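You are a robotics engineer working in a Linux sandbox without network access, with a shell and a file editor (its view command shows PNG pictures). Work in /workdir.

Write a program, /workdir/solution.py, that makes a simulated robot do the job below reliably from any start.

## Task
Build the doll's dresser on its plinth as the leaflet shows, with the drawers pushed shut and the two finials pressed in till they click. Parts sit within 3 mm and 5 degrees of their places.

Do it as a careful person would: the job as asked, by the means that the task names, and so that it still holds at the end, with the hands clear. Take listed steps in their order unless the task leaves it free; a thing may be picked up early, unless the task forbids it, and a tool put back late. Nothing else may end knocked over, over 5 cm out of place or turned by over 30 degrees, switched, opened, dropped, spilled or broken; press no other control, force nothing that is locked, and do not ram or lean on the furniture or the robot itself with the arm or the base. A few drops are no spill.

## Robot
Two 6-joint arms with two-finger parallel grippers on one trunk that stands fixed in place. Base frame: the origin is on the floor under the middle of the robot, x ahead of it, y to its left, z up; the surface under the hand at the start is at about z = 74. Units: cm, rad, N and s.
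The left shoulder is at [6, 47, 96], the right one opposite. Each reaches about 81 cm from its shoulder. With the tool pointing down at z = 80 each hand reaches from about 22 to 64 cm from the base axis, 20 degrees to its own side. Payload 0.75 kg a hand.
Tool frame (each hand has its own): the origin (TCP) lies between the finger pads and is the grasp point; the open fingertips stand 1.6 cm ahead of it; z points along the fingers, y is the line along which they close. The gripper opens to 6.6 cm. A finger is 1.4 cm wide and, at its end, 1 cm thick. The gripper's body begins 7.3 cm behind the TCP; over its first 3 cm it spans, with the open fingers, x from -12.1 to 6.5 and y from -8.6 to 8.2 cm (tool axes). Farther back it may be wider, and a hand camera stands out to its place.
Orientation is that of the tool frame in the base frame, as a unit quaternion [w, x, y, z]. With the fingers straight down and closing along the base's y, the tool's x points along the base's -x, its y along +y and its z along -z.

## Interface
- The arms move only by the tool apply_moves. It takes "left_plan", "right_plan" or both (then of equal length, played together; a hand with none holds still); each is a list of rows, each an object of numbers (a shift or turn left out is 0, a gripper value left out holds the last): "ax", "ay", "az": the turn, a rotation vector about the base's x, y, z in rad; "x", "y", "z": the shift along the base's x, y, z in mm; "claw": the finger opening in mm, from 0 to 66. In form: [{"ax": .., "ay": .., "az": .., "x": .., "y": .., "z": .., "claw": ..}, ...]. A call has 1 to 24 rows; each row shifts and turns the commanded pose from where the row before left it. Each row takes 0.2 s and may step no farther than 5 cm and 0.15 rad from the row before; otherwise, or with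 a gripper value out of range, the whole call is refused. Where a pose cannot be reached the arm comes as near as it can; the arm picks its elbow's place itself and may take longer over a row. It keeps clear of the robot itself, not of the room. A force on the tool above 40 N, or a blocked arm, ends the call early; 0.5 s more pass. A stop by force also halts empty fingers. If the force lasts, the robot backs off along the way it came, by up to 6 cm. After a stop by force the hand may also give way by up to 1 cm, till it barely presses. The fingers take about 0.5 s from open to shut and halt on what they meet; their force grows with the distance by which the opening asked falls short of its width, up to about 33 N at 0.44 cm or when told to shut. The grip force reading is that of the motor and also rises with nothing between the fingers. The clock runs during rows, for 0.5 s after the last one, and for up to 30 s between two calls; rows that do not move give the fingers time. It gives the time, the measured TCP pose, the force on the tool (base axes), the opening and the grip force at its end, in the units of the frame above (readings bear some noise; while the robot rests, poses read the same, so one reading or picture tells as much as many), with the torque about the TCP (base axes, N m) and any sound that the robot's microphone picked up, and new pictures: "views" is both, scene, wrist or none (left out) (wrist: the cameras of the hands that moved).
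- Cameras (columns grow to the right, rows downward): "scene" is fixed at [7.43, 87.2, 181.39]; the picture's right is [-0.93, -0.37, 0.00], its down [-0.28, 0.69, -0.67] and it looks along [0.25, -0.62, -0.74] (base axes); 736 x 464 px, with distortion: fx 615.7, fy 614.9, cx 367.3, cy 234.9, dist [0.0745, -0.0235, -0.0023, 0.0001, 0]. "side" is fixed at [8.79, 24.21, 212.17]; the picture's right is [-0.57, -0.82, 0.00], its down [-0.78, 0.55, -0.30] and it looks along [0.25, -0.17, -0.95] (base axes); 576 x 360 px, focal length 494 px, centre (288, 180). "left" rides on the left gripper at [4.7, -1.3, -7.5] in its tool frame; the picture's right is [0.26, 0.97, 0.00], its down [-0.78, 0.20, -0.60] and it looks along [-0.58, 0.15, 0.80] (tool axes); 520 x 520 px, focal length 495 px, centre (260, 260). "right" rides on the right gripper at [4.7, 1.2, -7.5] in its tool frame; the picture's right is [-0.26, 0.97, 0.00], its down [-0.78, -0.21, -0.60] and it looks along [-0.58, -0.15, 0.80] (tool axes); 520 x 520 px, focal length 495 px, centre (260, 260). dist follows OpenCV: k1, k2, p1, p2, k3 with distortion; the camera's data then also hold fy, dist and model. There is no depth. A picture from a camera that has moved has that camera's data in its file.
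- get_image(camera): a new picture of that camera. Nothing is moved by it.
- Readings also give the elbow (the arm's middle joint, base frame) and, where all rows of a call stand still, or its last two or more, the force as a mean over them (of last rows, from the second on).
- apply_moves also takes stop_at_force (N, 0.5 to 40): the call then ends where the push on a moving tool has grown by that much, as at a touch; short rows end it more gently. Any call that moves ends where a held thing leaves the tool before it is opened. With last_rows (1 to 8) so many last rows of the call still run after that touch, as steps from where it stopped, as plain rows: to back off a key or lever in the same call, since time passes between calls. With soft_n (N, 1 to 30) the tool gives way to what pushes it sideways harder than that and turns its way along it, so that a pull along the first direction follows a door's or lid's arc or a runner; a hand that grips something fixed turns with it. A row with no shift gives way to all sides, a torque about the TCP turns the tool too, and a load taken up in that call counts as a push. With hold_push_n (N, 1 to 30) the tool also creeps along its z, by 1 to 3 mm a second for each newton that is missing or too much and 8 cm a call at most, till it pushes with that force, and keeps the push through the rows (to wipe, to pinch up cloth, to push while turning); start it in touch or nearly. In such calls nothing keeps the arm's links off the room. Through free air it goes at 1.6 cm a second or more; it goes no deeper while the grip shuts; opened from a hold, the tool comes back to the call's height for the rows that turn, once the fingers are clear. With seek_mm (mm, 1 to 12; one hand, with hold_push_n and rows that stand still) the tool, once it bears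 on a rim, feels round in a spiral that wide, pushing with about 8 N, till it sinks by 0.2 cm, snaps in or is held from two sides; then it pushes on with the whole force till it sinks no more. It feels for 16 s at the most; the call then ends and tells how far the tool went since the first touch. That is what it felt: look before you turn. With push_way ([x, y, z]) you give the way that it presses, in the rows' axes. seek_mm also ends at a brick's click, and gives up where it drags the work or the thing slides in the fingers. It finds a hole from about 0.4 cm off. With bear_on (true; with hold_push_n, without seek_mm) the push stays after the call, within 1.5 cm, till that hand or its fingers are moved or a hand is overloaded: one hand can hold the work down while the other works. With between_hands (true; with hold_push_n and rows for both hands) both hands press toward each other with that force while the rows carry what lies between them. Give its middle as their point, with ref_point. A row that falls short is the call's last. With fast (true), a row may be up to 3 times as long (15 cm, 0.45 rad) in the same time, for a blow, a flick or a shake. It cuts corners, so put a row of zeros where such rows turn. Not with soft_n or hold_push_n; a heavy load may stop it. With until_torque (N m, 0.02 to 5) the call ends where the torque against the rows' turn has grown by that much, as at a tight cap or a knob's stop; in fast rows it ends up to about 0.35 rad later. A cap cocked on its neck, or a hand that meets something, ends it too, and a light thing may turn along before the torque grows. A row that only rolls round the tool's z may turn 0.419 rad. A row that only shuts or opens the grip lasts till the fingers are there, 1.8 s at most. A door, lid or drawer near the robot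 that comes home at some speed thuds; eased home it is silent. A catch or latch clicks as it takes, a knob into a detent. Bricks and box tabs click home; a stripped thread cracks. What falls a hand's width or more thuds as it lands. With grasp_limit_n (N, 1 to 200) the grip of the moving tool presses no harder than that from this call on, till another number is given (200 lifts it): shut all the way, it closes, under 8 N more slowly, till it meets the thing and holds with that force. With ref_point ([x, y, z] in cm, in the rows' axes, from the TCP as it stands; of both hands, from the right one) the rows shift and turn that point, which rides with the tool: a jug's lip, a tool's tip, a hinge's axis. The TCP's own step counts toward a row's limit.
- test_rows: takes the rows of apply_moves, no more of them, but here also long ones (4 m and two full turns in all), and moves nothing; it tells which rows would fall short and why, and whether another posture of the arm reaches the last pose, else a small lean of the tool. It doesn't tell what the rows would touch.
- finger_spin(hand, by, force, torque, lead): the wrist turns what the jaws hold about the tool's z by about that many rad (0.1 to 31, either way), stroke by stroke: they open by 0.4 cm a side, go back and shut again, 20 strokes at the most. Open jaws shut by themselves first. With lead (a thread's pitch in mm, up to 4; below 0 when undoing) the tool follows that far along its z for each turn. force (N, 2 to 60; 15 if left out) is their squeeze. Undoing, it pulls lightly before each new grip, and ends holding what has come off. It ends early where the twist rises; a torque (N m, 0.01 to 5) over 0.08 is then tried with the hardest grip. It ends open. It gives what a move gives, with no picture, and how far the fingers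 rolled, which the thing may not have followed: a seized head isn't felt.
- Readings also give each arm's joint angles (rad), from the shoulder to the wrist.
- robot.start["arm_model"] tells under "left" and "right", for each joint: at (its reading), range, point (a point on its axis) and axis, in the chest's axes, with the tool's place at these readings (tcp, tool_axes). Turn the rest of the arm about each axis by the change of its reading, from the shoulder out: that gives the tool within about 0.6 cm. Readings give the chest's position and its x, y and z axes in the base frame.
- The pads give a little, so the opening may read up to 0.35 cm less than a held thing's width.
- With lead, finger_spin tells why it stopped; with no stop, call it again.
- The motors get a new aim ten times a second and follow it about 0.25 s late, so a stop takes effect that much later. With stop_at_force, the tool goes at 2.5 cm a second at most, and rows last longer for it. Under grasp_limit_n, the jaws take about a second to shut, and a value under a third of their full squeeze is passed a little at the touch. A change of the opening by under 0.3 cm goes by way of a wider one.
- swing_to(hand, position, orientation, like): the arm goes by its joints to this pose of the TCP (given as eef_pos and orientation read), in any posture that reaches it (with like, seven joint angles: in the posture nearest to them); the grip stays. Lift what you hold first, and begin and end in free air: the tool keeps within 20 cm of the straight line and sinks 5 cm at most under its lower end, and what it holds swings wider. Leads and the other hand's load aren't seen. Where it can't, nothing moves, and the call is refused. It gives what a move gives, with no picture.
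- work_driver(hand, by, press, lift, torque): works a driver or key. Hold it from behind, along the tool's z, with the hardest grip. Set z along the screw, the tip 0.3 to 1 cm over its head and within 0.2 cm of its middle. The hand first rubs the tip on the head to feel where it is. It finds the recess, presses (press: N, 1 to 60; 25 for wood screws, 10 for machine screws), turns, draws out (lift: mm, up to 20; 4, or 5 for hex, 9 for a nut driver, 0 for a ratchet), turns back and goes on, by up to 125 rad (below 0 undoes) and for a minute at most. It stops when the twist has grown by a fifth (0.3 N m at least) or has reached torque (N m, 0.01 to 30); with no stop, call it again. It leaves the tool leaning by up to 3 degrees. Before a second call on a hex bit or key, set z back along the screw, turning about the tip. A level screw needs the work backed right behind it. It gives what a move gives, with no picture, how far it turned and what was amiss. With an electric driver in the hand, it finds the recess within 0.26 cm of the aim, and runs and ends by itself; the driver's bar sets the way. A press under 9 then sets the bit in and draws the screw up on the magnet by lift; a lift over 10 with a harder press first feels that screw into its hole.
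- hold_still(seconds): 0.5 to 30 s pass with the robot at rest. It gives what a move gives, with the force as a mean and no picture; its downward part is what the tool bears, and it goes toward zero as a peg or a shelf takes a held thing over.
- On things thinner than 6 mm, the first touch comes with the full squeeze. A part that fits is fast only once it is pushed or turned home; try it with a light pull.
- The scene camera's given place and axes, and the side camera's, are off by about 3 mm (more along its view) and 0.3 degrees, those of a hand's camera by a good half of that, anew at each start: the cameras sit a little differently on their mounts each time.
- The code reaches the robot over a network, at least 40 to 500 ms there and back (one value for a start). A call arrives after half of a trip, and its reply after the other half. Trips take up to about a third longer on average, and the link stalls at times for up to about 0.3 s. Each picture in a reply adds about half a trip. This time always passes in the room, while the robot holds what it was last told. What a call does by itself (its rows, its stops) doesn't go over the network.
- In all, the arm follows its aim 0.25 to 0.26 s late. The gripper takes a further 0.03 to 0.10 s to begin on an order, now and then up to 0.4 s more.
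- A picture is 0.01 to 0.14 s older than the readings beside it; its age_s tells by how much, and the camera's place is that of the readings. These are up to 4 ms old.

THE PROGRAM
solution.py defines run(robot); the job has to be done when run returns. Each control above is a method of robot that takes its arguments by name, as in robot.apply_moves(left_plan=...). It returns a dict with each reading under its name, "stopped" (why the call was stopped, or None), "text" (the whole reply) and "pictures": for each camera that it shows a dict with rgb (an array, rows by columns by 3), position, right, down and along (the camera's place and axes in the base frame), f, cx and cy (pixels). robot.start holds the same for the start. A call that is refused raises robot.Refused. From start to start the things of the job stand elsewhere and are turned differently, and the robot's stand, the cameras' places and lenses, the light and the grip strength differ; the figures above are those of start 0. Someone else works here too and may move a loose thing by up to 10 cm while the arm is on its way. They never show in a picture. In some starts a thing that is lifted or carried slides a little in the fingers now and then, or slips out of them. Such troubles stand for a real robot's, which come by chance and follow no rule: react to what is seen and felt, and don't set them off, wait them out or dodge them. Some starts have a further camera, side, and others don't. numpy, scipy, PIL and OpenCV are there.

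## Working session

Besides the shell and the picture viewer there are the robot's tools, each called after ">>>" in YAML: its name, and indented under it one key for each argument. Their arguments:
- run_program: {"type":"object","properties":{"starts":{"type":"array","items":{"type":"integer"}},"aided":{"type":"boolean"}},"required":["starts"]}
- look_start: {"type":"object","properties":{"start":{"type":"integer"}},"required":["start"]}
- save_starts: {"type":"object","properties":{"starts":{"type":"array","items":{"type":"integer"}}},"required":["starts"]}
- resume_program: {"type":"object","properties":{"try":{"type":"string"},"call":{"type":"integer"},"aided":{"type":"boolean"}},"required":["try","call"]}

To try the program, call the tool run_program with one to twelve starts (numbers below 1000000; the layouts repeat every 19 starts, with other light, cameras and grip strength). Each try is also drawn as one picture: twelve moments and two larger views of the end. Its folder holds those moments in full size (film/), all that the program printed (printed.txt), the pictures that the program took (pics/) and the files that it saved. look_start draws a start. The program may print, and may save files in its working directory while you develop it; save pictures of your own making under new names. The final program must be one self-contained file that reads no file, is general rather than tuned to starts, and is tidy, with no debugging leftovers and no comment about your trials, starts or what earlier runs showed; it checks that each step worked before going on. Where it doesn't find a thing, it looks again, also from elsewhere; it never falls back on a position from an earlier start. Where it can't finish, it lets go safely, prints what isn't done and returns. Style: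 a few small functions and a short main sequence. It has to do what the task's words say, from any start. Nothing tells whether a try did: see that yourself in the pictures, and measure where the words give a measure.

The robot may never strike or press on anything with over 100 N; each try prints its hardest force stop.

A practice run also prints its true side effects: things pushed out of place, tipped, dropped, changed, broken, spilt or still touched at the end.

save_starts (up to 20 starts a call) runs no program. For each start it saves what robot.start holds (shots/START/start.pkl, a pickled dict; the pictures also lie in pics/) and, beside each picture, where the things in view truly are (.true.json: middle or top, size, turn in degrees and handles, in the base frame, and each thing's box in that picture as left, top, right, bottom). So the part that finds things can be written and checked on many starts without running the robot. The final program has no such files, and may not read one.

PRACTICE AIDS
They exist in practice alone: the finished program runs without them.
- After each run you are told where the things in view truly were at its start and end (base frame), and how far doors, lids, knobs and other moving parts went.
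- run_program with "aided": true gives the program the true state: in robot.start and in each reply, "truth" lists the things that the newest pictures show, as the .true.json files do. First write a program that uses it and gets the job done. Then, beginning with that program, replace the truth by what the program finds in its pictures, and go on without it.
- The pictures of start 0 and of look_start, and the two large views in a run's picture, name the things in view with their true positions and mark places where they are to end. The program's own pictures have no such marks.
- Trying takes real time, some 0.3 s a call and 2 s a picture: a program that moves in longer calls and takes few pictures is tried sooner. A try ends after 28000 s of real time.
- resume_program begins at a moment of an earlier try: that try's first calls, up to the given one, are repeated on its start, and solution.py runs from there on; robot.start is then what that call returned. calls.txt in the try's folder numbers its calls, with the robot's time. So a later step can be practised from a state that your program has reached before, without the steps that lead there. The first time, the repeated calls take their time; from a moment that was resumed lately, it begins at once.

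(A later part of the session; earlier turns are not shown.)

```bash
cd /workdir && ls && wc -l src/*.py dev/*.py && cat src/a_math.py src/b_shapes.py src/c_things.py
```

```text
an1.py
an2.py
an3.py
ba.py
bench.py
build.py
crop.py
dev
dims.py
ed.py
fing.py
kin.py
lib.py
mksurvey.py
model0.py
pics
resume.py
runs
shots
show.py
solution.py
src
start0
survey1.py
tmp
tools.py
vis0.py
   63 src/a_math.py
  201 src/b_shapes.py
   85 src/c_things.py
  177 src/d_arm.py
  235 src/e_vision.py
  178 src/f_cell.py
  178 src/g_room.py
  210 src/h_plan.py
  272 src/i_skills.py
   98 src/j_main.py
    1 dev/few.py
  166 dev/log.py
   26 dev/x.py
 1890 total
"""Builds the doll's dresser. Units: cm, rad, N. Poses are 4 x 4 matrices in the kit's frame:
origin on the mat under the plinth, x towards the dresser's back, y to the left, z up."""
import collections
import functools
import itertools

import cv2
import numpy as np
from scipy.linalg import block_diag
from scipy.sparse.csgraph import dijkstra
from scipy.spatial.transform import Rotation

inv, norm = np.linalg.inv, np.linalg.norm
X, Y, Z = np.eye(3)
dice = np.random.default_rng(0)


class Mishap(Exception):
    """A step went otherwise than planned; it is begun again from what the cameras show."""


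# ---------------------------------------------------------------- poses

def pose(at=(0, 0, 0), axes=np.eye(3)):
    T = np.zeros(np.broadcast_shapes(np.shape(at)[:-1], np.shape(axes)[:-2]) + (4, 4))
    T[..., :3, :3], T[..., :3, 3], T[..., 3, 3] = axes, at, 1
    return T


def shift(x=0, y=0, z=0):
    return pose((x, y, z))


def rotation(axis, angle):
    cross, angle = np.cross(np.eye(3), axis), np.asarray(angle)[..., None, None]
    return np.eye(3) + np.sin(angle) * cross + (1 - np.cos(angle)) * (cross @ cross)


def turn(axis, degrees):
    return pose(axes=rotation(axis, np.radians(degrees)))


def moved(T, step):
    """T shifted by step[:3] and turned about its own origin by the rotation vector step[3:]."""
    return pose(T[:3, 3] + step[:3], Rotation.from_rotvec(step[3:]).as_matrix() @ T[:3, :3])


def step_to(A, B):
    """The step for which moved(A, step) is B."""
    return np.r_[B[:3, 3] - A[:3, 3], Rotation.from_matrix(B[:3, :3] @ A[:3, :3].T).as_rotvec()]


def place(T, points):
    return np.asarray(points) @ np.swapaxes(T[..., :3, :3], -1, -2) + (T[:, None, :3, 3] if T.ndim > 2 else T[:3, 3])


def unit(v):
    return v / np.maximum(norm(v, axis=-1, keepdims=True), 1e-9)


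def spread(*sigmas):
    return np.diag(np.square(sigmas, dtype=float))



# ---------------------------------------------------------------- shapes

WOOD, WHITE, BROWN, GREEN, TEAL, RED, BLUE, GOLD, BLACK, PALE = np.array([
    (240, 205, 155), (250, 245, 230), (115, 75, 52), (72, 112, 80), (85, 150, 140),
    (175, 56, 48), (66, 100, 180), (235, 180, 30), (40, 38, 40), (215, 205, 200)], float)
POSTS = (-6.2, 0, 6.2)


def rectangle(x, y, half_x, half_y):
    return [(x + a * half_x, y + b * half_y) for a, b in ((-1, -1), (1, -1), (1, 1), (-1, 1))]


def circle(x, y, radius):
    return [(x + radius * np.cos(a), y + radius * np.sin(a)) for a in np.arange(12) * np.pi / 6]


def bevelled(corners):
    """An outline in which each corner given as (x, y, bevel) is cut off."""
    xy = np.array([c[:2] for c in corners], float)
    outline = []
    for corner, here, before, after in zip(corners, xy, np.roll(xy, 1, 0), np.roll(xy, -1, 0)):
        outline += [here + corner[2] * unit(p - here) for p in (before, after)] if len(corner) > 2 else [here]
    return outline


def ring(outline, z):
    return np.c_[np.array(outline, float), np.full(len(outline), z)]


def band(low, high, colour):
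    """The faces between two rings. A face is (its rings, its colour)."""
    return [([np.array([low[i - 1], low[i], high[i], high[i - 1]])], colour) for i in range(len(low))]


def board(corners, z0, z1, colour=WOOD, top=None, bottom=None, holes=()):
    """The faces of an outline raised from z0 to z1. A hole is (outline, upper bevel, lower bevel)."""
    outline = bevelled(corners)
    faces = band(ring(outline, z0), ring(outline, z1), colour)
    upper, lower = [ring(outline, z1)], [ring(outline, z0)[::-1]]
    for hole, above, below in holes:
        hole = np.array(hole)[::-1]
        rings = [ring(hole + wider * np.sign(hole - hole.mean(0)), z)
                 for wider, z in ((below, z0), (0, z0 + below), (0, z1 - above), (above, z1))]
        for low, high, shade in zip(rings, rings[1:], (.8, .55, .8)):
            faces += band(low, high, colour * shade) if high[0, 2] > low[0, 2] else []
        upper.append(rings[-1])
        lower.append(rings[0][::-1])
    return faces + [(upper, colour if top is None else top), (lower, colour if bottom is None else bottom)]


def turned_on_lathe(profile, colour):
    rings = [ring(circle(0, 0, radius), z) for z, radius in profile]
    faces = [face for low, high in zip(rings, rings[1:]) for face in band(low, high, colour)]
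    return faces + [([rings[0][::-1]], colour), ([rings[-1]], colour)]


def placed_faces(T, faces):
    return [([place(T, r) for r in rings], colour) for rings, colour in faces]


def box_faces(box, colour, top=None):
    x0, x1, y0, y1, z0, z1 = box
    return board([(x0, y0), (x1, y0), (x1, y1), (x0, y1)], z0, z1, colour, top)


def centred(x, y, half_x, half_y, z0, z1):
    return x - half_x, x + half_x, y - half_y, y + half_y, z0, z1


def skin(box, spacing):
    """Points all over the surface of a box (x0, x1, y0, y1, z0, z1)."""
    low, high = np.reshape(box, (3, 2)).T
    steps = [np.linspace(a, b, int(np.ceil((b - a) / spacing)) + 1) for a, b in zip(low, high)]
    points = np.array(list(itertools.product(*steps)))
    return points[(np.isclose(points, low) | np.isclose(points, high)).any(1)]


class Shape:
    """Flat coloured faces for the cameras, and boxes for the planner."""

    def __init__(self, faces, boxes=()):
        self.rings = [rings for rings, _ in faces]
        self.colours = np.array([colour for _, colour in faces])
        self.normals = unit(np.array([np.cross(r[0], np.roll(r[0], -1, 0)).sum(0) for r in self.rings]))
        self.anchors = np.array([r[0][0] for r in self.rings])
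        self.starts = np.vstack([r for rings in self.rings for r in rings])
        self.ends = np.vstack([np.roll(r, -1, 0) for rings in self.rings for r in rings])
        self.face_of = np.concatenate([np.full(len(r), i) for i, rings in enumerate(self.rings) for r in rings])
        self.low, self.high = self.starts.min(0), self.starts.max(0)
        self.boxes = np.reshape(boxes, (-1, 3, 2)).astype(float)

    def points(self):
        return np.vstack([skin(box, 1) for box in self.boxes])


def block_shape(colour, *boxes):
    return Shape([face for box in boxes for face in box_faces(box, colour)], boxes)


def notch(at, mouth, half=.33):
    return [(mouth, at + half, .15), (0, at + half), (0, at - half), (mouth, at - half, .15)]


def upright_shape(depth, height, foot, head, notches):
    """A side: half its depth and height, the spans of its two tenons, the heights of its notches."""
    tip = height + .9
    corners = [(-depth, -height), (foot[0], -height), (foot[0], -tip, .15), (foot[1], -tip, .15),
               (foot[1], -height), (depth, -height), (depth, height), (head[1], height), (head[1], tip, .15),
               (head[0], tip, .15), (head[0], height), (-depth, height)]
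    corners += [corner for at in notches for corner in notch(at, -depth, .345)]
    boxes = [centred(0, 0, depth, .3, -height, height), (*foot, -.3, .3, -tip, 0), (*head, -.3, .3, 0, tip)]
    return Shape(placed_faces(turn(X, 90), board(corners, -.3, .3)), boxes)


def shelf_shape(depth, notches):
    corners = [(-depth, -7.1), (depth, -7.1)] + [c for at in notches for c in notch(at, depth)[::-1]]
    return Shape(board(corners + [(depth, 7.1), (-depth, 7.1)], -.3, .3), [centred(0, 0, depth, 7.1, -.3, .3)])


def slab_shape(depth, length, height, top, holes):
    return Shape(board(rectangle(0, 0, depth, length), -height, height, top=top, holes=holes),
                 [centred(0, 0, depth, length, -height, height)])


def drawer_shape(colour):
    front, floor = centred(-1.4, 0, .2, 2.75, -1.53, 1.53), centred(.7, 0, 1.9, 2.45, -1.53, -1.23)
    outline = [(-1.2, -2.75), (2.9, -2.75, .2), (2.9, 2.75, .2), (-1.2, 2.75)]
    walls = board(outline + [(-1.2, 2.45), (2.6, 2.45), (2.6, -2.45), (-1.2, -2.45)], -1.53, 1.53)
    knob = turned_on_lathe([(-2.9, .6), (-2.8, .68), (-2.35, .68), (-2.2, .33), (-1.6, .33)], WOOD)
    boxes = [front, floor, (2.6, 2.9, -2.75, 2.75, -1.53, 1.53), centred(-2.25, 0, .65, .65, -.65, .65)]
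    boxes += [centred(.85, y, 2.05, .15, -1.53, 1.53) for y in (-2.6, 2.6)]
    return Shape(box_faces(front, colour) + walls + box_faces(floor, .7 * WOOD) + placed_faces(turn(Y, 90), knob),
                 boxes)


def panel_shape():
    corners = [(*corner, .15) for corner in rectangle(0, 0, 8.5, 5.5)]
    return Shape(placed_faces(turn(Y, 90), board(corners, -.25, .25, top=TEAL, bottom=TEAL)),
                 [centred(0, 0, .25, 5.5, -8.5, 8.5)])


def finial_shape():
    profile = [(-1.6, .28), (-.7, .28), (-.7, .7), (-.4, .7), (-.3, .45), (0, .7), (.9, .7), (1.3, .45), (1.6, .1)]
    return Shape(turned_on_lathe(profile, GOLD), [centred(0, 0, .65, .65, -.7, 1.5), centred(0, 0, .28, .28, -1.6, 0)])


def mat_shape():
    """The mat with the tray and the holders that are fixed to it."""
    mat = (-21, 9, -34, 34, -1.8, 0)
    holders = [centred(0, 0, 3.73, 7.92, 0, .78), centred(6.8, 25.5, .87, 6.13, 0, 2.18)]
    holders += [centred(-16.5, y, 1.95, .95, 0, 1.1) for y in (12.5, 17.2, 21.9)]
    holders += [centred(-16.6, y, 1.35, .95, 0, 1.1) for y in (27, 31.5)]
    holders += [centred(x, -30.8, 1, 1, 0, 1.1) for x in (.5, 4.45)]
    holders += [centred(x, y + side, depth, .4, 0, .8) for side in (-3.2, 3.2) for x, y, depth in (
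        (-17.5, -18.2, 1.2), (-11, -18.2, 1.85), (-3.5, -18.2, 2.25), (5.2, -18.2, 2.9), (.9, 21.5, 1.2))]
    return Shape(box_faces(mat, .7 * WOOD, GREEN) + [f for box in holders for f in box_faces(box, BROWN)],
                 [mat] + holders)


def finger_ring(z):
    """The corners of a finger's section at z in the tool's frame; y counts from where it touches a held thing."""
    x0, x1, y0, y1 = [np.interp(z, (-7.3, -4.8, -3.6, 1.64), column) for column in (
        (-2.3, -3, -2.05, -.16), (1.9, 2.6, 1.82, .835), (.55, .55, .52, 0), (2.9, 2.9, 2.68, .207))]
    return ring([(x0, y0), (x1, y0), (x1, y1), (x0, y1)], z)


def finger_shape(side, *heights):
    rings = [(finger_ring(z) * (1, side, 1))[::side] for z in heights]
    faces = [face for low, high in zip(rings, rings[1:]) for face in band(low, high, BLACK)]
    return Shape(faces + [([rings[-1]], BLACK)])


GROOVE = rectangle(2.235, 0, .28, 5.53)
SHAPES = {
    "mat": mat_shape(),
    "plinth": slab_shape(2.9, 7.1, .7, WOOD, [(rectangle(-.5, y, 1.32, .32), .11, 0) for y in POSTS]
                         + [(GROOVE, .11, 0)]),
    "cupboard side": upright_shape(2.25, 3.5, (-1.45, 1.15), (-1.75, -.35), [.025]),
    "drawer shelf": shelf_shape(2.25, POSTS),
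    "worktop": slab_shape(2.9, 7.3, .5, WHITE, [(rectangle(-1.4, y, .72, .32), 0, .11) for y in POSTS]
                          + [(rectangle(.8, y, .72, .32), .11, 0) for y in POSTS[::2]] + [(GROOVE, .11, 0)]),
    "back panel": panel_shape(),
    "red drawer": drawer_shape(RED),
    "blue drawer": drawer_shape(BLUE),
    "rack side": upright_shape(1.2, 4, (-.7, .7), (-.5, .5), [1.55, -1.25]),
    "plate shelf": shelf_shape(1.2, POSTS[::2]),
    "cornice": slab_shape(1.85, 7.3, .5, WHITE, [(rectangle(0, y, .52, .32), 0, .11) for y in POSTS[::2]]
                          + [(circle(0, y, .32), 0, 0) for y in (-4, 4)]),
    "finial": finial_shape(),
    "table": block_shape(PALE, (-24, 40, -55, 55, -8, -1.8)),
    "leaflet": block_shape(PALE, (0, 30, -37, 17, 0, 40)),
    "platform": block_shape(BLACK, (-30, 19, -65, 65, 60, 83.5)),
    "hand": block_shape(BLACK, (-3.1, 3, -7.8, 7.8, -9.8, -7.3), (-11.7, 2, -3, 3, -13.5, -9.1),
                        (-3.5, 3.5, -3.5, 3.5, -23, -13), (4.5, 6.1, -2.2, 2.2, -9, -7.7)),
    **{("fingertip", side): finger_shape(side, -1.5, 1.64) for side in (-1, 1)},
    **{("finger", side): finger_shape(side, -7.3, -4.8, -3.6, -1.5) for side in (-1, 1)},
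}


# ---------------------------------------------------------------- things and steps

IN_PLACE = spread(.07, .07, .05, .015, .015, .012)
IN_HOLDER = spread(.12, .12, .03, .02, .015, .02)
ON_MAT = spread(.5, .5, .04, .015, .015, .12)
LET_GO = spread(.2, .2, .2, .04, .04, .04)
GRIPPED = spread(.2, .06, .2, .02, .06, .02)
ASKEW = spread(.6, .3, .6, .15, .15, .15)


class Thing:
    """Its pose is in the kit's frame or, while an arm holds it, in that tool's.
    Before each look it is believed to be at home, with the covariance doubt."""

    def __init__(self, name, at, doubt=None, holder=None):
        self.name, self.goal, self.width, self.redness = name, None, None, 0
        self.edges_in_view = self.edges_found = 0
        self.expect(at, doubt, holder)

    def expect(self, at, doubt, holder=None):
        self.pose, self.home, self.doubt, self.holder = at, at, doubt, holder

    @property
    def shape(self):
        return SHAPES[self.name]

    @property
    def where(self):
        return self.holder.where @ self.pose if self.holder else self.pose

    @property
    def seen(self):
        return self.edges_found > max(12, .45 * self.edges_in_view)

    @property
    def clearly_seen(self):
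        return self.edges_found > max(20, .62 * self.edges_in_view)

    @property
    def merit(self):
        return 3 * self.edges_found - self.edges_in_view

    @property
    def missed(self):
        return self.edges_in_view > 30 and self.edges_found < .35 * self.edges_in_view

    def overlaps(self, other):
        points = place(inv(other.where) @ self.where, self.shape.points)
        return ((points > other.shape.low - .1) & (points < other.shape.high + .1)).all(1).mean() > .3

    def twists(self):
        return np.kron(np.eye(2), self.holder.where[:3, :3] if self.holder else np.eye(3))

    def from_home(self):
        return step_to(self.home, self.pose)

    def nudge(self, step):
        self.pose = moved(self.pose, step)


HOLDERS = [("plinth", 0, 0, .7), ("drawer shelf", -3.5, -18.2, 1.1), ("worktop", 5.2, -18.2, 1.3),
           ("back panel", 6.8, 25.5, 8.5), ("cornice", -11, -18.2, 1.3),
           *[("cupboard side", -16.35, y, 4.6) for y in (12.5, 17.2, 21.9)],
           *[("rack side", -16.6, y, 5.1) for y in (27, 31.5)],
           *[("plate shelf", x, y, 1.1) for x, y in ((-17.5, -18.2), (.9, 21.5))],
           *[("finial", x, -30.8, 1.8) for x in (.5, 4.45)]]
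DRAWERS = ["red drawer", "blue drawer"]
KIT = collections.Counter([name for name, *_ in HOLDERS] + 2 * DRAWERS)

# A part goes in along `way` and meets its mates at each gate, a distance before its goal.
# The fingers let go `short` of the goal; a fingertip can push it home at `spot` on the part.
Step = collections.namedtuple("Step", "name goal way mates gates spot force short", defaults=(3, 0))
STEPS = [
    *[Step("cupboard side", shift(-.35, y, 4.9), -Z, "plinth", [.9], (.8, 0, 3.5)) for y in POSTS],
    Step("drawer shelf", shift(-.35, 0, 4.92), X, "cupboard side", [4.5, 2.25], (-2.25, 1.2, 0), 0),
    Step("worktop", shift(0, 0, 8.9), -Z, "cupboard side", [.9], (0, 0, .5)),
    Step("back panel", shift(2.235, 0, 9), -Z, "worktop", [8.9, 4.7, .9], (0, 0, 8.5), 2),
    *[Step(name, shift(-1, y, z), X, "cupboard side", [4.55], (-2.9, 0, 0), 0, 1.8)
      for name, z in (("red drawer", 3), ("blue drawer", 6.8)) for y in (-3.1, 3.1)],
    *[Step("rack side", shift(.8, y, 13.4), -Z, "worktop", [.9], (0, 0, 4.9)) for y in POSTS[::2]],
    *[Step("plate shelf", shift(.8, 0, z), X, "rack side", [2.4, 1.2], (-1.2, 0, 0), 0) for z in (12.15, 14.95)],
    Step("cornice", shift(.8, 0, 17.9), -Z, "rack side", [.9], (0, 0, .5)),
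    *[Step("finial", shift(.8, y, 19.1), -Z, "cornice", [.9], (0, 0, 1.6), 8) for y in (-4, 4)],
]
```

```bash
cd /workdir && cat src/d_arm.py src/e_vision.py
```

```text
# ---------------------------------------------------------------- arms

UPPER_ARM, FOREARM, HAND = np.array([5.955, 0, 30]), 30, 19.98
JOINT_RANGE = np.array([(-2.9, -1.7, .45, -2.9, .25, -2.9), (2.9, 1.15, 2.75, 2.9, 1.95, 2.9)])
STIFFNESS = np.array([5000, 26500, 22000, 1000, 4300, 900])
SAG_BY_LEVER = np.array([0, 1.82, 1.6, 6, 4.5, 0]) * 1e-4
FRICTION = np.array([5.2, 3.4, 3.5, 1.5, 1, 3.2]) * 1e-3
DRIFT = spread(.004, .006, .006, .012, .012, .012, .1, .1, .1)
OPEN = 6.6


class Arm:
    """error: what to add to the six joint readings and to the shoulder's place to get the true ones.
    order: the joint angles last asked for, from which the soft joints rest off by sag, trim and friction."""

    def __init__(self, robot, name, kit):
        start, self.robot, self.name, self.kit = robot.start, robot, name, kit
        self.sign = -1 if name == "left" else 1
        self.base = inv(kit) @ shift(*start["chest position"]) @ shift(6, -47 * self.sign)
        self.error = self.home = np.zeros(9)
        self.doubt = spread(.015, .015, .02, .05, .05, .05, .6, .6, .6)
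        self.order, self.trim = None, np.zeros(6)
        self.read(start)
        mount = inv(kit @ self.where) @ camera_pose(start["pictures"][name])
        self.camera = Thing("camera", mount, spread(.15, .15, .2, .003, .003, .003), self)

    def read(self, reply):
        self.reading = np.delete(reply[self.name + "_joint angles"], 2)
        self.opening = reply[self.name + "_opening"]
        self.where = self.tool(self.angles)

    @property
    def angles(self):
        return self.reading + self.error[:6]

    def chain(self, q):
        """The axes and places of the six joints at the angles q, and the tool's pose."""
        R, at = self.base[:3, :3], self.base[:3, 3] + self.error[6:] + np.zeros(np.shape(q)[:-1] + (3,))
        axes, places = [], []
        links = (0 * Z, UPPER_ARM, FOREARM * Z, 0 * Z, 0 * Z, HAND * Z)
        for j, (axis, link) in enumerate(zip((self.sign * Z, Y, Y, self.sign * Z, Y, self.sign * Z), links)):
            R = R @ rotation(axis, q[..., j])
            axes.append(R @ axis)
            places.append(at)
            at = at + R @ link
        return np.stack(axes, -2), np.stack(places, -2), pose(at, R)

    def tool(self, q):
        return self.chain(q)[2]

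    def solve(self, T):
        """The joint angles that bring the tool to T; not numbers where there are none."""
        T = inv(shift(*self.error[6:]) @ self.base) @ T
        x, y, z = np.moveaxis(T[..., :3, 3] - HAND * T[..., :3, 2], -1, 0)
        upper, kink = norm(UPPER_ARM), np.arctan2(UPPER_ARM[0], UPPER_ARM[2])
        bend = np.arccos(np.clip((x * x + y * y + z * z - upper ** 2 - FOREARM ** 2) / (2 * upper * FOREARM), -1, 1))
        waist = np.arctan2(y, x)
        lean = np.arctan2(np.hypot(x, y), z) - np.arctan2(FOREARM * np.sin(bend), upper + FOREARM * np.cos(bend))
        W = rotation(Y, -lean - bend) @ rotation(Z, -waist) @ T[..., :3, :3]
        q = np.stack([self.sign * waist, lean - kink, bend + kink, self.sign * np.arctan2(W[..., 1, 2], W[..., 0, 2]),
                      np.arccos(np.clip(W[..., 2, 2], -1, 1)), self.sign * np.arctan2(W[..., 2, 1], -W[..., 2, 0])], -1)
        return np.where(((q > JOINT_RANGE[0]) & (q < JOINT_RANGE[1])).all(-1, keepdims=True), q, np.nan)

    def twists(self):
        """How the tool shifts and turns with each of the nine errors."""
        axes, places, T = self.chain(self.angles)
        return np.c_[np.c_[np.cross(axes, T[:3, 3] - places), axes].T, np.eye(6, 3)]

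    def from_home(self):
        return self.error - self.home

    def nudge(self, step):
        self.error = self.error + step
        self.where = self.tool(self.angles)

    def parts(self):
        """What the cameras may see of this hand."""
        fingers = [Thing((name, side), shift(y=side * self.opening / 2), holder=self)
                   for name in ("fingertip", "finger") for side in (-1, 1)]
        return fingers + [Thing("hand", np.eye(4), holder=self)]

    def sag(self, q):
        """How far the arm's weight turns each joint from its order."""
        axes, places, T = self.chain(q)
        hand = T[..., None, :3, :] @ (-.8, 0, -10, 1) - places
        forearm, upper_arm = [(places[..., [j], :] - places) * (np.arange(6) < j)[:, None] for j in (3, 2)]
        return SAG_BY_LEVER * (np.cross(1.1 * hand + forearm + upper_arm, -Z) * axes).sum(-1)

    def at_ease(self):
        """The order under which the joints stay where they are and push nowhere."""
        return self.reading - self.sag(self.angles) - self.trim

    def get_in_step(self):
        """Makes the standing order known again, as it is not at the start or after a stop."""
        if self.order is None:
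            order = self.at_ease()
            T = self.kit @ shift(*-self.error[6:]) @ self.tool(order)
            try:
                self.read(self.robot.swing_to(
                    hand=self.name, position=T[:3, 3].tolist(), like=np.insert(order, 2, 0).tolist(),
                    orientation=np.roll(Rotation.from_matrix(T[:3, :3]).as_quat(), 1).tolist()))
                self.order = order
            except self.robot.Refused:
                self.order = self.reading

    def rows(self, orders):
        """The rows of apply_moves that lead from the standing order through these."""
        poses, rows = self.kit @ self.tool(np.vstack([self.order, orders])), []
        for A, B in zip(poses, poses[1:]):
            step = step_to(A, B)
            count = int(max(norm(step[:3]) / 4.9, norm(step[3:]) / .145)) + 1
            row = step * (10, 10, 10, 1, 1, 1) / count
            rows += [dict(zip(("x", "y", "z", "ax", "ay", "az"), row.tolist()))] * count
        return rows

    def send(self, orders, opening=None, wait=1):
        """Fingers that are to close do so at once, fingers that are to open only at the end."""
        self.get_in_step()
        rows = self.rows(orders) + [{"x": 0}] * wait
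        if opening is not None:
            first = 0 if opening < self.opening else len(rows) - wait - 1
            rows[first:] = [dict(row, claw=10 * opening) for row in rows[first:]]
        for part in np.array_split(rows, (len(rows) + 23) // 24):
            before, self.order = self.reading, None
            reply = self.robot.apply_moves(**{self.name + "_plan": list(part)})
            self.read(reply)
            self.doubt = self.doubt + DRIFT * norm((self.reading - before) * (1, 1, 1, .5, .5, .5))
            if reply["stopped"] or "out of reach" in reply["text"]:
                raise Mishap(f"the {self.name} arm stopped: {reply['stopped'] or 'out of reach'}")
        self.order = orders[-1]
        return reply

    def follow(self, path, force=None, opening=None):
        """Moves through true joint angles, a row each, leading each joint by its friction.
        With a force, it ends pushing so; without, it is in free air and learns its trim."""
        path, rows = np.vstack([self.angles, path]), np.arange(len(path))
        heading = np.clip((path[np.minimum(rows + 3, len(rows))] - path[np.maximum(rows - 4, 0)]) / .0025, -1, 1)
        sag = self.sag(path[1:])
        orders = path[1:] - self.error[:6] - sag - self.trim + (FRICTION + .4 * abs(sag)) * heading
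        if force is not None:
            orders += (rows[:, None] + 1) / len(rows) * (force @ self.twists()[:3, :6]) / STIFFNESS
        reply = self.send(orders, opening)
        if force is None:
            self.trim = self.trim + .15 * np.clip(self.angles - path[-1], -.012, .012) * (abs(heading[-1]) == 1)
        return reply

    def line(self, T, pace):
        """The joint path of a straight move to T, in rows of about pace."""
        step = step_to(self.where, T)
        count = int(max(norm(step[:3]), 12 * norm(step[3:])) / pace) + 2
        path = self.solve(np.array([moved(self.where, step * share) for share in eased(count)]))
        if not (abs(np.diff(np.vstack([self.angles, path]), axis=0)) < .5).all():
            raise Mishap(f"the {self.name} arm cannot go straight there")
        return path

    def go(self, T, opening=None):
        self.follow(self.line(T, .7), opening=opening)

    def slide(self, T, force=0 * Z):
        """Moves slowly and straight while in touch with something."""
        return self.follow(self.line(T, .3), force)

    def settle(self, T, within=.12, tries=3):
        """Goes to T, and again till the readings say that it is there."""
        for _ in range(tries):
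            if norm(step_to(self.where, T) * (1, 1, 1, 5, 5, 5)) > within:
                self.go(T)

    def grip(self, opening):
        self.send([self.at_ease()], opening, wait=4)


def eased(count):
    share = np.arange(1, count + 1) / count
    return share - np.sin(2 * np.pi * share) / (2 * np.pi) * .5


# ---------------------------------------------------------------- seeing

Drawing = collections.namedtuple("Drawing", "near face colours normals owners hidden")
Edges = collections.namedtuple("Edges", "owner point normal tints contrast clarity width")
HUE_FIRST = np.eye(3) - .6 / 3


def camera_pose(picture):
    axes = Rotation.from_matrix(np.array([picture[k] for k in ("right", "down", "along")]).T)
    return pose(picture["position"], axes.as_matrix())


class View:
    """A picture without distortion, and the camera (a Thing) that took it."""

    def __init__(self, picture, camera):
        self.rgb, self.camera, self.f = picture["rgb"], camera, picture["f"]
        self.centre = np.array([picture["cx"], picture["cy"]]) - .5
        if "dist" in picture:
            lens = [np.array([(self.f, 0, self.centre[0]), (0, fy, self.centre[1]), (0, 0, 1)])
                    for fy in (picture["fy"], self.f)]
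            self.rgb = cv2.undistort(self.rgb, lens[0], np.array(picture["dist"]), None, lens[1])
        self.size = np.array(self.rgb.shape[1::-1])

    def halved(self):
        rgb = cv2.resize(self.rgb, None, fx=.5, fy=.5, interpolation=cv2.INTER_AREA)
        return View(dict(rgb=rgb, f=self.f / 2, **dict(zip(("cx", "cy"), (self.centre + .5) / 2))), self.camera)

    def pixels(self, local):
        return local[..., :2] / local[..., 2:] * self.f + self.centre

    def project(self, points):
        return self.pixels(place(inv(self.camera.where), points))

    def on_plane(self, pixel, height):
        """Where the ray through a pixel meets a level plane."""
        C = self.camera.where
        ray = C[:3, :3] @ np.append((pixel - self.centre) / self.f, 1)
        return C[:3, 3] + ray * (height - C[2, 3]) / ray[2]


def before_lens(corners, nearest=1.5):
    if corners[:, 2].min() > nearest:
        return corners
    kept = []
    for a, b in zip(corners, np.roll(corners, -1, 0)):
        kept += [a] if a[2] > nearest else []
        kept += [a + (b - a) * (nearest - a[2]) / (b[2] - a[2])] if (a[2] > nearest) != (b[2] > nearest) else []
    return np.reshape(kept, (-1, 3))


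def draw(view, things):
    """Which face each pixel should show (0: none), its inverse depth, and where the robot is in the way."""
    near, face = np.zeros(view.size[::-1], np.float32), np.zeros(view.size[::-1], np.int32)
    u, v = [((np.arange(n) - c) / view.f).astype(np.float32) for n, c in zip(view.size, view.centre)]
    colours, facing, owners = [np.full((1, 3), np.nan)], [np.zeros((1, 3))], [-1]
    for index, thing in enumerate(things):
        shape, M = thing.shape, inv(view.camera.where) @ thing.where
        normals, first = shape.normals @ M[:3, :3].T, len(owners)
        offsets = (normals * place(M, shape.anchors)).sum(1)
        colours.append(shape.colours * (.6 + .4 * shape.normals @ thing.where[2, :3]).clip(.35)[:, None])
        facing.append(normals)
        owners += [index] * len(normals)
        corners = place(M, shape.starts)
        if (corners[:, :2] > corners[:, 2:] * (u[-1], v[-1])).all(0).any() or \
                (corners[:, :2] < corners[:, 2:] * (u[0], v[0])).all(0).any():
            continue
        for i in np.flatnonzero(offsets < -1e-6):
            rings = [view.pixels(r) for r in (before_lens(place(M, r)) for r in shape.rings[i]) if len(r) > 2]
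            if not rings:
                continue
            (x0, y0), (x1, y1) = np.clip([rings[0].min(0), rings[0].max(0) + 2], 0, view.size).astype(int)
            if x1 > x0 and y1 > y0:
                outline = [np.round((r - (x0, y0)) * 16).astype(np.int32) for r in rings]
                inside = cv2.fillPoly(np.zeros((y1 - y0, x1 - x0), np.uint8), outline, 1, shift=4)
                a, b, c = (normals[i] / offsets[i]).astype(np.float32)
                plane = a * u[x0:x1] + (b * v[y0:y1, None] + c)
                front = (inside > 0) & (plane > near[y0:y1, x0:x1])
                near[y0:y1, x0:x1][front], face[y0:y1, x0:x1][front] = plane[front], first + i
    owners = np.array(owners)
    robot = np.array([is_robot(thing) for thing in things] + [False])[owners][face]
    hidden = cv2.dilate(robot.astype(np.uint8), np.ones((11, 11))) > 0
    return Drawing(near, face, np.vstack(colours), np.vstack(facing), owners, hidden)


def is_robot(thing):
    return thing.holder is not None and thing.doubt is None


def tint(rgb):
    """Colour without brightness, as two numbers."""
    r, g, b = np.moveaxis(np.log(np.float32(rgb) + 12), -1, 0)
    return np.stack([r - g, (r + g) / 2 - b], -1)


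def edge_samples(view, shape, M):
    """Points along the edges of a shape that stands at M before the camera, about 5 pixels apart,
    with the number of the edge that each lies on."""
    ends = [view.pixels(np.maximum(place(M, end), (-np.inf, -np.inf, 5))) for end in (shape.starts, shape.ends)]
    counts = np.clip(norm(ends[1] - ends[0], axis=1) / 5 + .6, 0, 150).astype(int)
    edge = np.repeat(np.arange(len(counts)), counts)
    share = (np.arange(len(edge)) - np.repeat(np.cumsum(counts) - counts, counts) + .5) / counts[edge]
    return shape.starts[edge] + share[:, None] * (shape.ends - shape.starts)[edge], edge


def visible_edges(view, things):
    """Points on the things' edges that the view should show, with the colours on their two sides."""
    drawing, found = draw(view, things), []
    for index, thing in enumerate(things):
        if is_robot(thing) or thing.name == "table":
            continue
        shape, M = thing.shape, inv(view.camera.where) @ thing.where
        points, edge = edge_samples(view, shape, M)
        local = place(M, points)
        at = view.pixels(np.maximum(local, (-np.inf, -np.inf, 1)))
        keep = (local[:, 2] > 2) & (at > 5).all(1) & (at < view.size - 6).all(1)
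        points, edge, local, at = points[keep], edge[keep], local[keep], at[keep]
        along = unit(shape.ends - shape.starts)[edge] @ M[:3, :3].T
        normal = unit(view.pixels(local + .01 * along) - at)[:, ::-1] * (-1, 1)
        far_in, inner, outer, far_out = [tuple(np.round(at + d * normal).astype(int).T[::-1])
                                         for d in (-2.5, -1.5, 1.5, 2.7)]
        own, beyond = shape.face_of[edge] + np.argmax(drawing.owners == index), drawing.face[outer]
        keep = (drawing.face[far_in] == own) & (drawing.face[inner] == own) & ~drawing.hidden[inner]
        keep &= (beyond != own) & (beyond == drawing.face[far_out]) & (drawing.near[outer] * (local[:, 2] - .25) < 1)
        keep &= ((drawing.normals[own] * drawing.normals[beyond]).sum(1) < .8) \
            | (drawing.near[outer] * (local[:, 2] + .4) < 1) \
            | (norm(unit(drawing.colours[own]) - unit(drawing.colours[beyond]), axis=1) > .03)
        found.append([a[keep] for a in (np.full(len(edge), index), points, at, normal, np.c_[own, beyond])])
    owner, points, at, normals, faces = map(np.concatenate, zip(*found))
    across = at[:, None, None] + np.multiply.outer((-1, 1), np.arange(3, 20))[..., None] * normals[:, None, None]
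    across = np.clip(np.round(across).astype(int), 0, view.size - 1)
    widths = 3 + np.cumprod(drawing.face[across[..., 1], across[..., 0]] == faces[..., None], 2).sum(2).min(1)
    sides = drawing.colours[faces]
    cast = (tint(view.rgb[::4, ::4]) - tint(drawing.colours)[drawing.face[::4, ::4]])[~drawing.hidden[::4, ::4]]
    tints = tint(sides) + np.nanmedian(np.vstack([cast, (0, 0)]), axis=0).clip(-.15, .15)
    contrast = np.nan_to_num(np.log((sides[:, 1] + 12) / (sides[:, 0] + 12))) @ HUE_FIRST
    hued = norm(tints[:, 0] - tints[:, 1], axis=1) > .2
    clarity = np.where(hued, 1, np.clip(2 * norm(contrast, axis=1), .12, .6))
    return Edges(owner, points, normals, tints, contrast, clarity, np.where(hued, np.inf, widths))


def edge_points(things, edges):
    poses = np.array([thing.where for thing in things])[edges.owner]
    return (poses[:, :3, :3] @ edges.point[..., None])[..., 0] + poses[:, :3, 3]


def match(view, things, edges, radius):
    """For each edge point the best fitting edge of the picture within radius pixels, and its strength."""
    if not len(edges.owner):
        return np.zeros((0, 2)), np.zeros(0)
    at, steps = view.project(edge_points(things, edges)), np.arange(-radius - 2.5, radius + 2.51, .5)
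    grid = np.float32(at[:, None] + steps[:, None] * edges.normal[:, None])
    smooth = cv2.GaussianBlur(np.float32(view.rgb), (0, 0), max(.7, radius / 10))
    colours = cv2.remap(smooth, grid, None, cv2.INTER_LINEAR, borderMode=cv2.BORDER_REPLICATE)
    change = (colours[:, 2:] - colours[:, :-2])[:, 3:-3]
    likeness = (unit(change / (colours[:, 4:-4] + 12) @ HUE_FIRST) * unit(edges.contrast)[:, None]).sum(2)
    clarity = edges.clarity[:, None]
    strength = norm(change, axis=2) * (clarity * np.maximum(likeness, 0) ** 2 + .3 * (1 - clarity))
    tints = tint(colours)
    leeway = .07 + .2 * np.square(edges.tints).sum(2)
    off_colour = sum(np.nan_to_num(np.square(side - edges.tints[:, [k]]).sum(2) / leeway[:, [k]])
                     for k, side in enumerate((tints[:, :-10], tints[:, 10:])))
    before, here, after, offsets = strength[:, :-2], strength[:, 1:-1], strength[:, 2:], steps[5:-5]
    trust = np.maximum(np.exp(-off_colour), .1) * np.clip((here - 2) / 20, 0, 1.5)
    merit = ((here >= before) & (here > after)) * trust * np.exp(-(offsets / radius) ** 2)
    best = np.arange(len(at)), merit.argmax(1)
    between = .25 * (before - after)[best] / np.minimum((before + after - 2 * here)[best], -1e-6)
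    offset = offsets[best[1]] + np.clip(between, -.5, .5)
    return at + offset[:, None] * edges.normal, (merit[best] > 0) * (edges.width >= radius) * np.minimum(trust[best], 1)


def misses_and_slopes(view, things, edges, targets, free):
    """How far in pixels each edge point lies off its match, and how that changes with each free number."""
    points, C = edge_points(things, edges), view.camera.where
    local = place(inv(C), points)
    miss = ((targets - view.pixels(local)) * edges.normal).sum(1)
    slope = np.c_[edges.normal, -(edges.normal * local[:, :2]).sum(1) / local[:, 2]] * view.f / local[:, 2:] @ C[:3, :3].T
    columns = []
    for body in free:
        carries = np.array([body in (thing, thing.holder) for thing in things], float)[edges.owner]
        carries -= body in (view.camera, view.camera.holder)
        columns.append(carries[:, None] * np.c_[slope, np.cross(points - body.where[:3, 3], slope)] @ body.twists())
    return miss, np.hstack(columns)


def fit(views, things, free, rounds=((14, 9), (6, 4), (3,))):
    """Moves the free arms, cameras and things, within their doubts, till their edges lie on the pictures'.
    Gives the doubts that remain."""
    prior, cuts = block_diag(*[inv(body.doubt) for body in free]), np.cumsum([len(body.doubt) for body in free])
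    for radii in rounds:
        outlines = [visible_edges(view, things) for view in views]
        for radius in radii:
            matches = [match(view, things, edges, radius) for view, edges in zip(views, outlines)]
            for _ in range(3):
                weight, pull = prior.copy(), -prior @ np.concatenate([body.from_home() for body in free])
                tally = np.zeros((2, len(things)))
                for view, edges, (targets, strength) in zip(views, outlines, matches):
                    miss, slopes = misses_and_slopes(view, things, edges, targets, free)
                    weighted = slopes.T * (strength / (1 + (miss / (radius / 5)) ** 2) / max(2, radius / 3) ** 2)
                    weight, pull = weight + weighted @ slopes, pull + weighted @ miss
                    hits = (abs(miss) < 1.3) & (strength > .05)
                    tally += [np.bincount(edges.owner, edges.clarity * counted, len(things)) for counted in (1, hits)]
                for body, step in zip(free, np.split(np.linalg.solve(weight, pull), cuts)):
                    body.nudge(step)
    for thing, counts in zip(things, tally.T):
        thing.edges_in_view, thing.edges_found = counts
    doubts = inv(weight)
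    return [doubts[end - len(body.doubt):end, end - len(body.doubt):end] for body, end in zip(free, cuts)]


def rough_aim(view, things, body):
    """The step of body, which carries the camera, that best lays a blurred drawing on the picture."""
    def detail(rgb):
        small = np.log(cv2.resize(rgb.astype(np.float32), None, fx=.5, fy=.5, interpolation=cv2.INTER_AREA) + 20)
        return cv2.GaussianBlur(small, (0, 0), .8) - cv2.GaussianBlur(small, (0, 0), 4)

    half, C = view.halved(), view.camera.where
    drawing = draw(half, things)
    riding = np.array([thing.holder is body for thing in things] + [False])[drawing.owners][drawing.face]
    usable = cv2.erode(np.uint8(~(drawing.hidden | riding))[::2, ::2], np.ones((5, 5)))[..., None]
    expected = detail(np.nan_to_num(drawing.colours, nan=150)[drawing.face]) * usable
    actual = cv2.copyMakeBorder(detail(half.rgb) * usable, *[20] * 4, cv2.BORDER_CONSTANT)
    twists, ahead = body.twists(), C[:3, 3] + 30 * C[:3, 2] - body.where[:3, 3]
    slide = C[:3, :2].T @ (twists[:3] + np.cross(twists[3:].T, ahead).T) * -view.f / 4 / 30
    slopes = np.vstack([slide, np.degrees(C[:3, 2] @ twists[3:])])
    doubt = slopes @ body.doubt @ slopes.T + np.eye(3) * .3
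    shifts, options = np.moveaxis(np.mgrid[-20:21, -20:21][::-1], 0, -1), []
    for roll in np.linspace(-2.4, 2.4, 9) * np.sqrt(doubt[2, 2]):
        rolled = cv2.warpAffine(expected, cv2.getRotationMatrix2D(tuple(half.centre / 2), roll, 1), expected.shape[1::-1])
        change = np.dstack([shifts, np.full(shifts.shape[:2], roll)])
        merit = cv2.matchTemplate(actual, rolled, cv2.TM_CCORR) * np.exp(-(change @ inv(doubt) * change).sum(2) / 80)
        options.append((merit.max(), *change.reshape(-1, 3)[merit.argmax()]))
    return body.doubt @ slopes.T @ inv(doubt) @ max(options)[1:]
```

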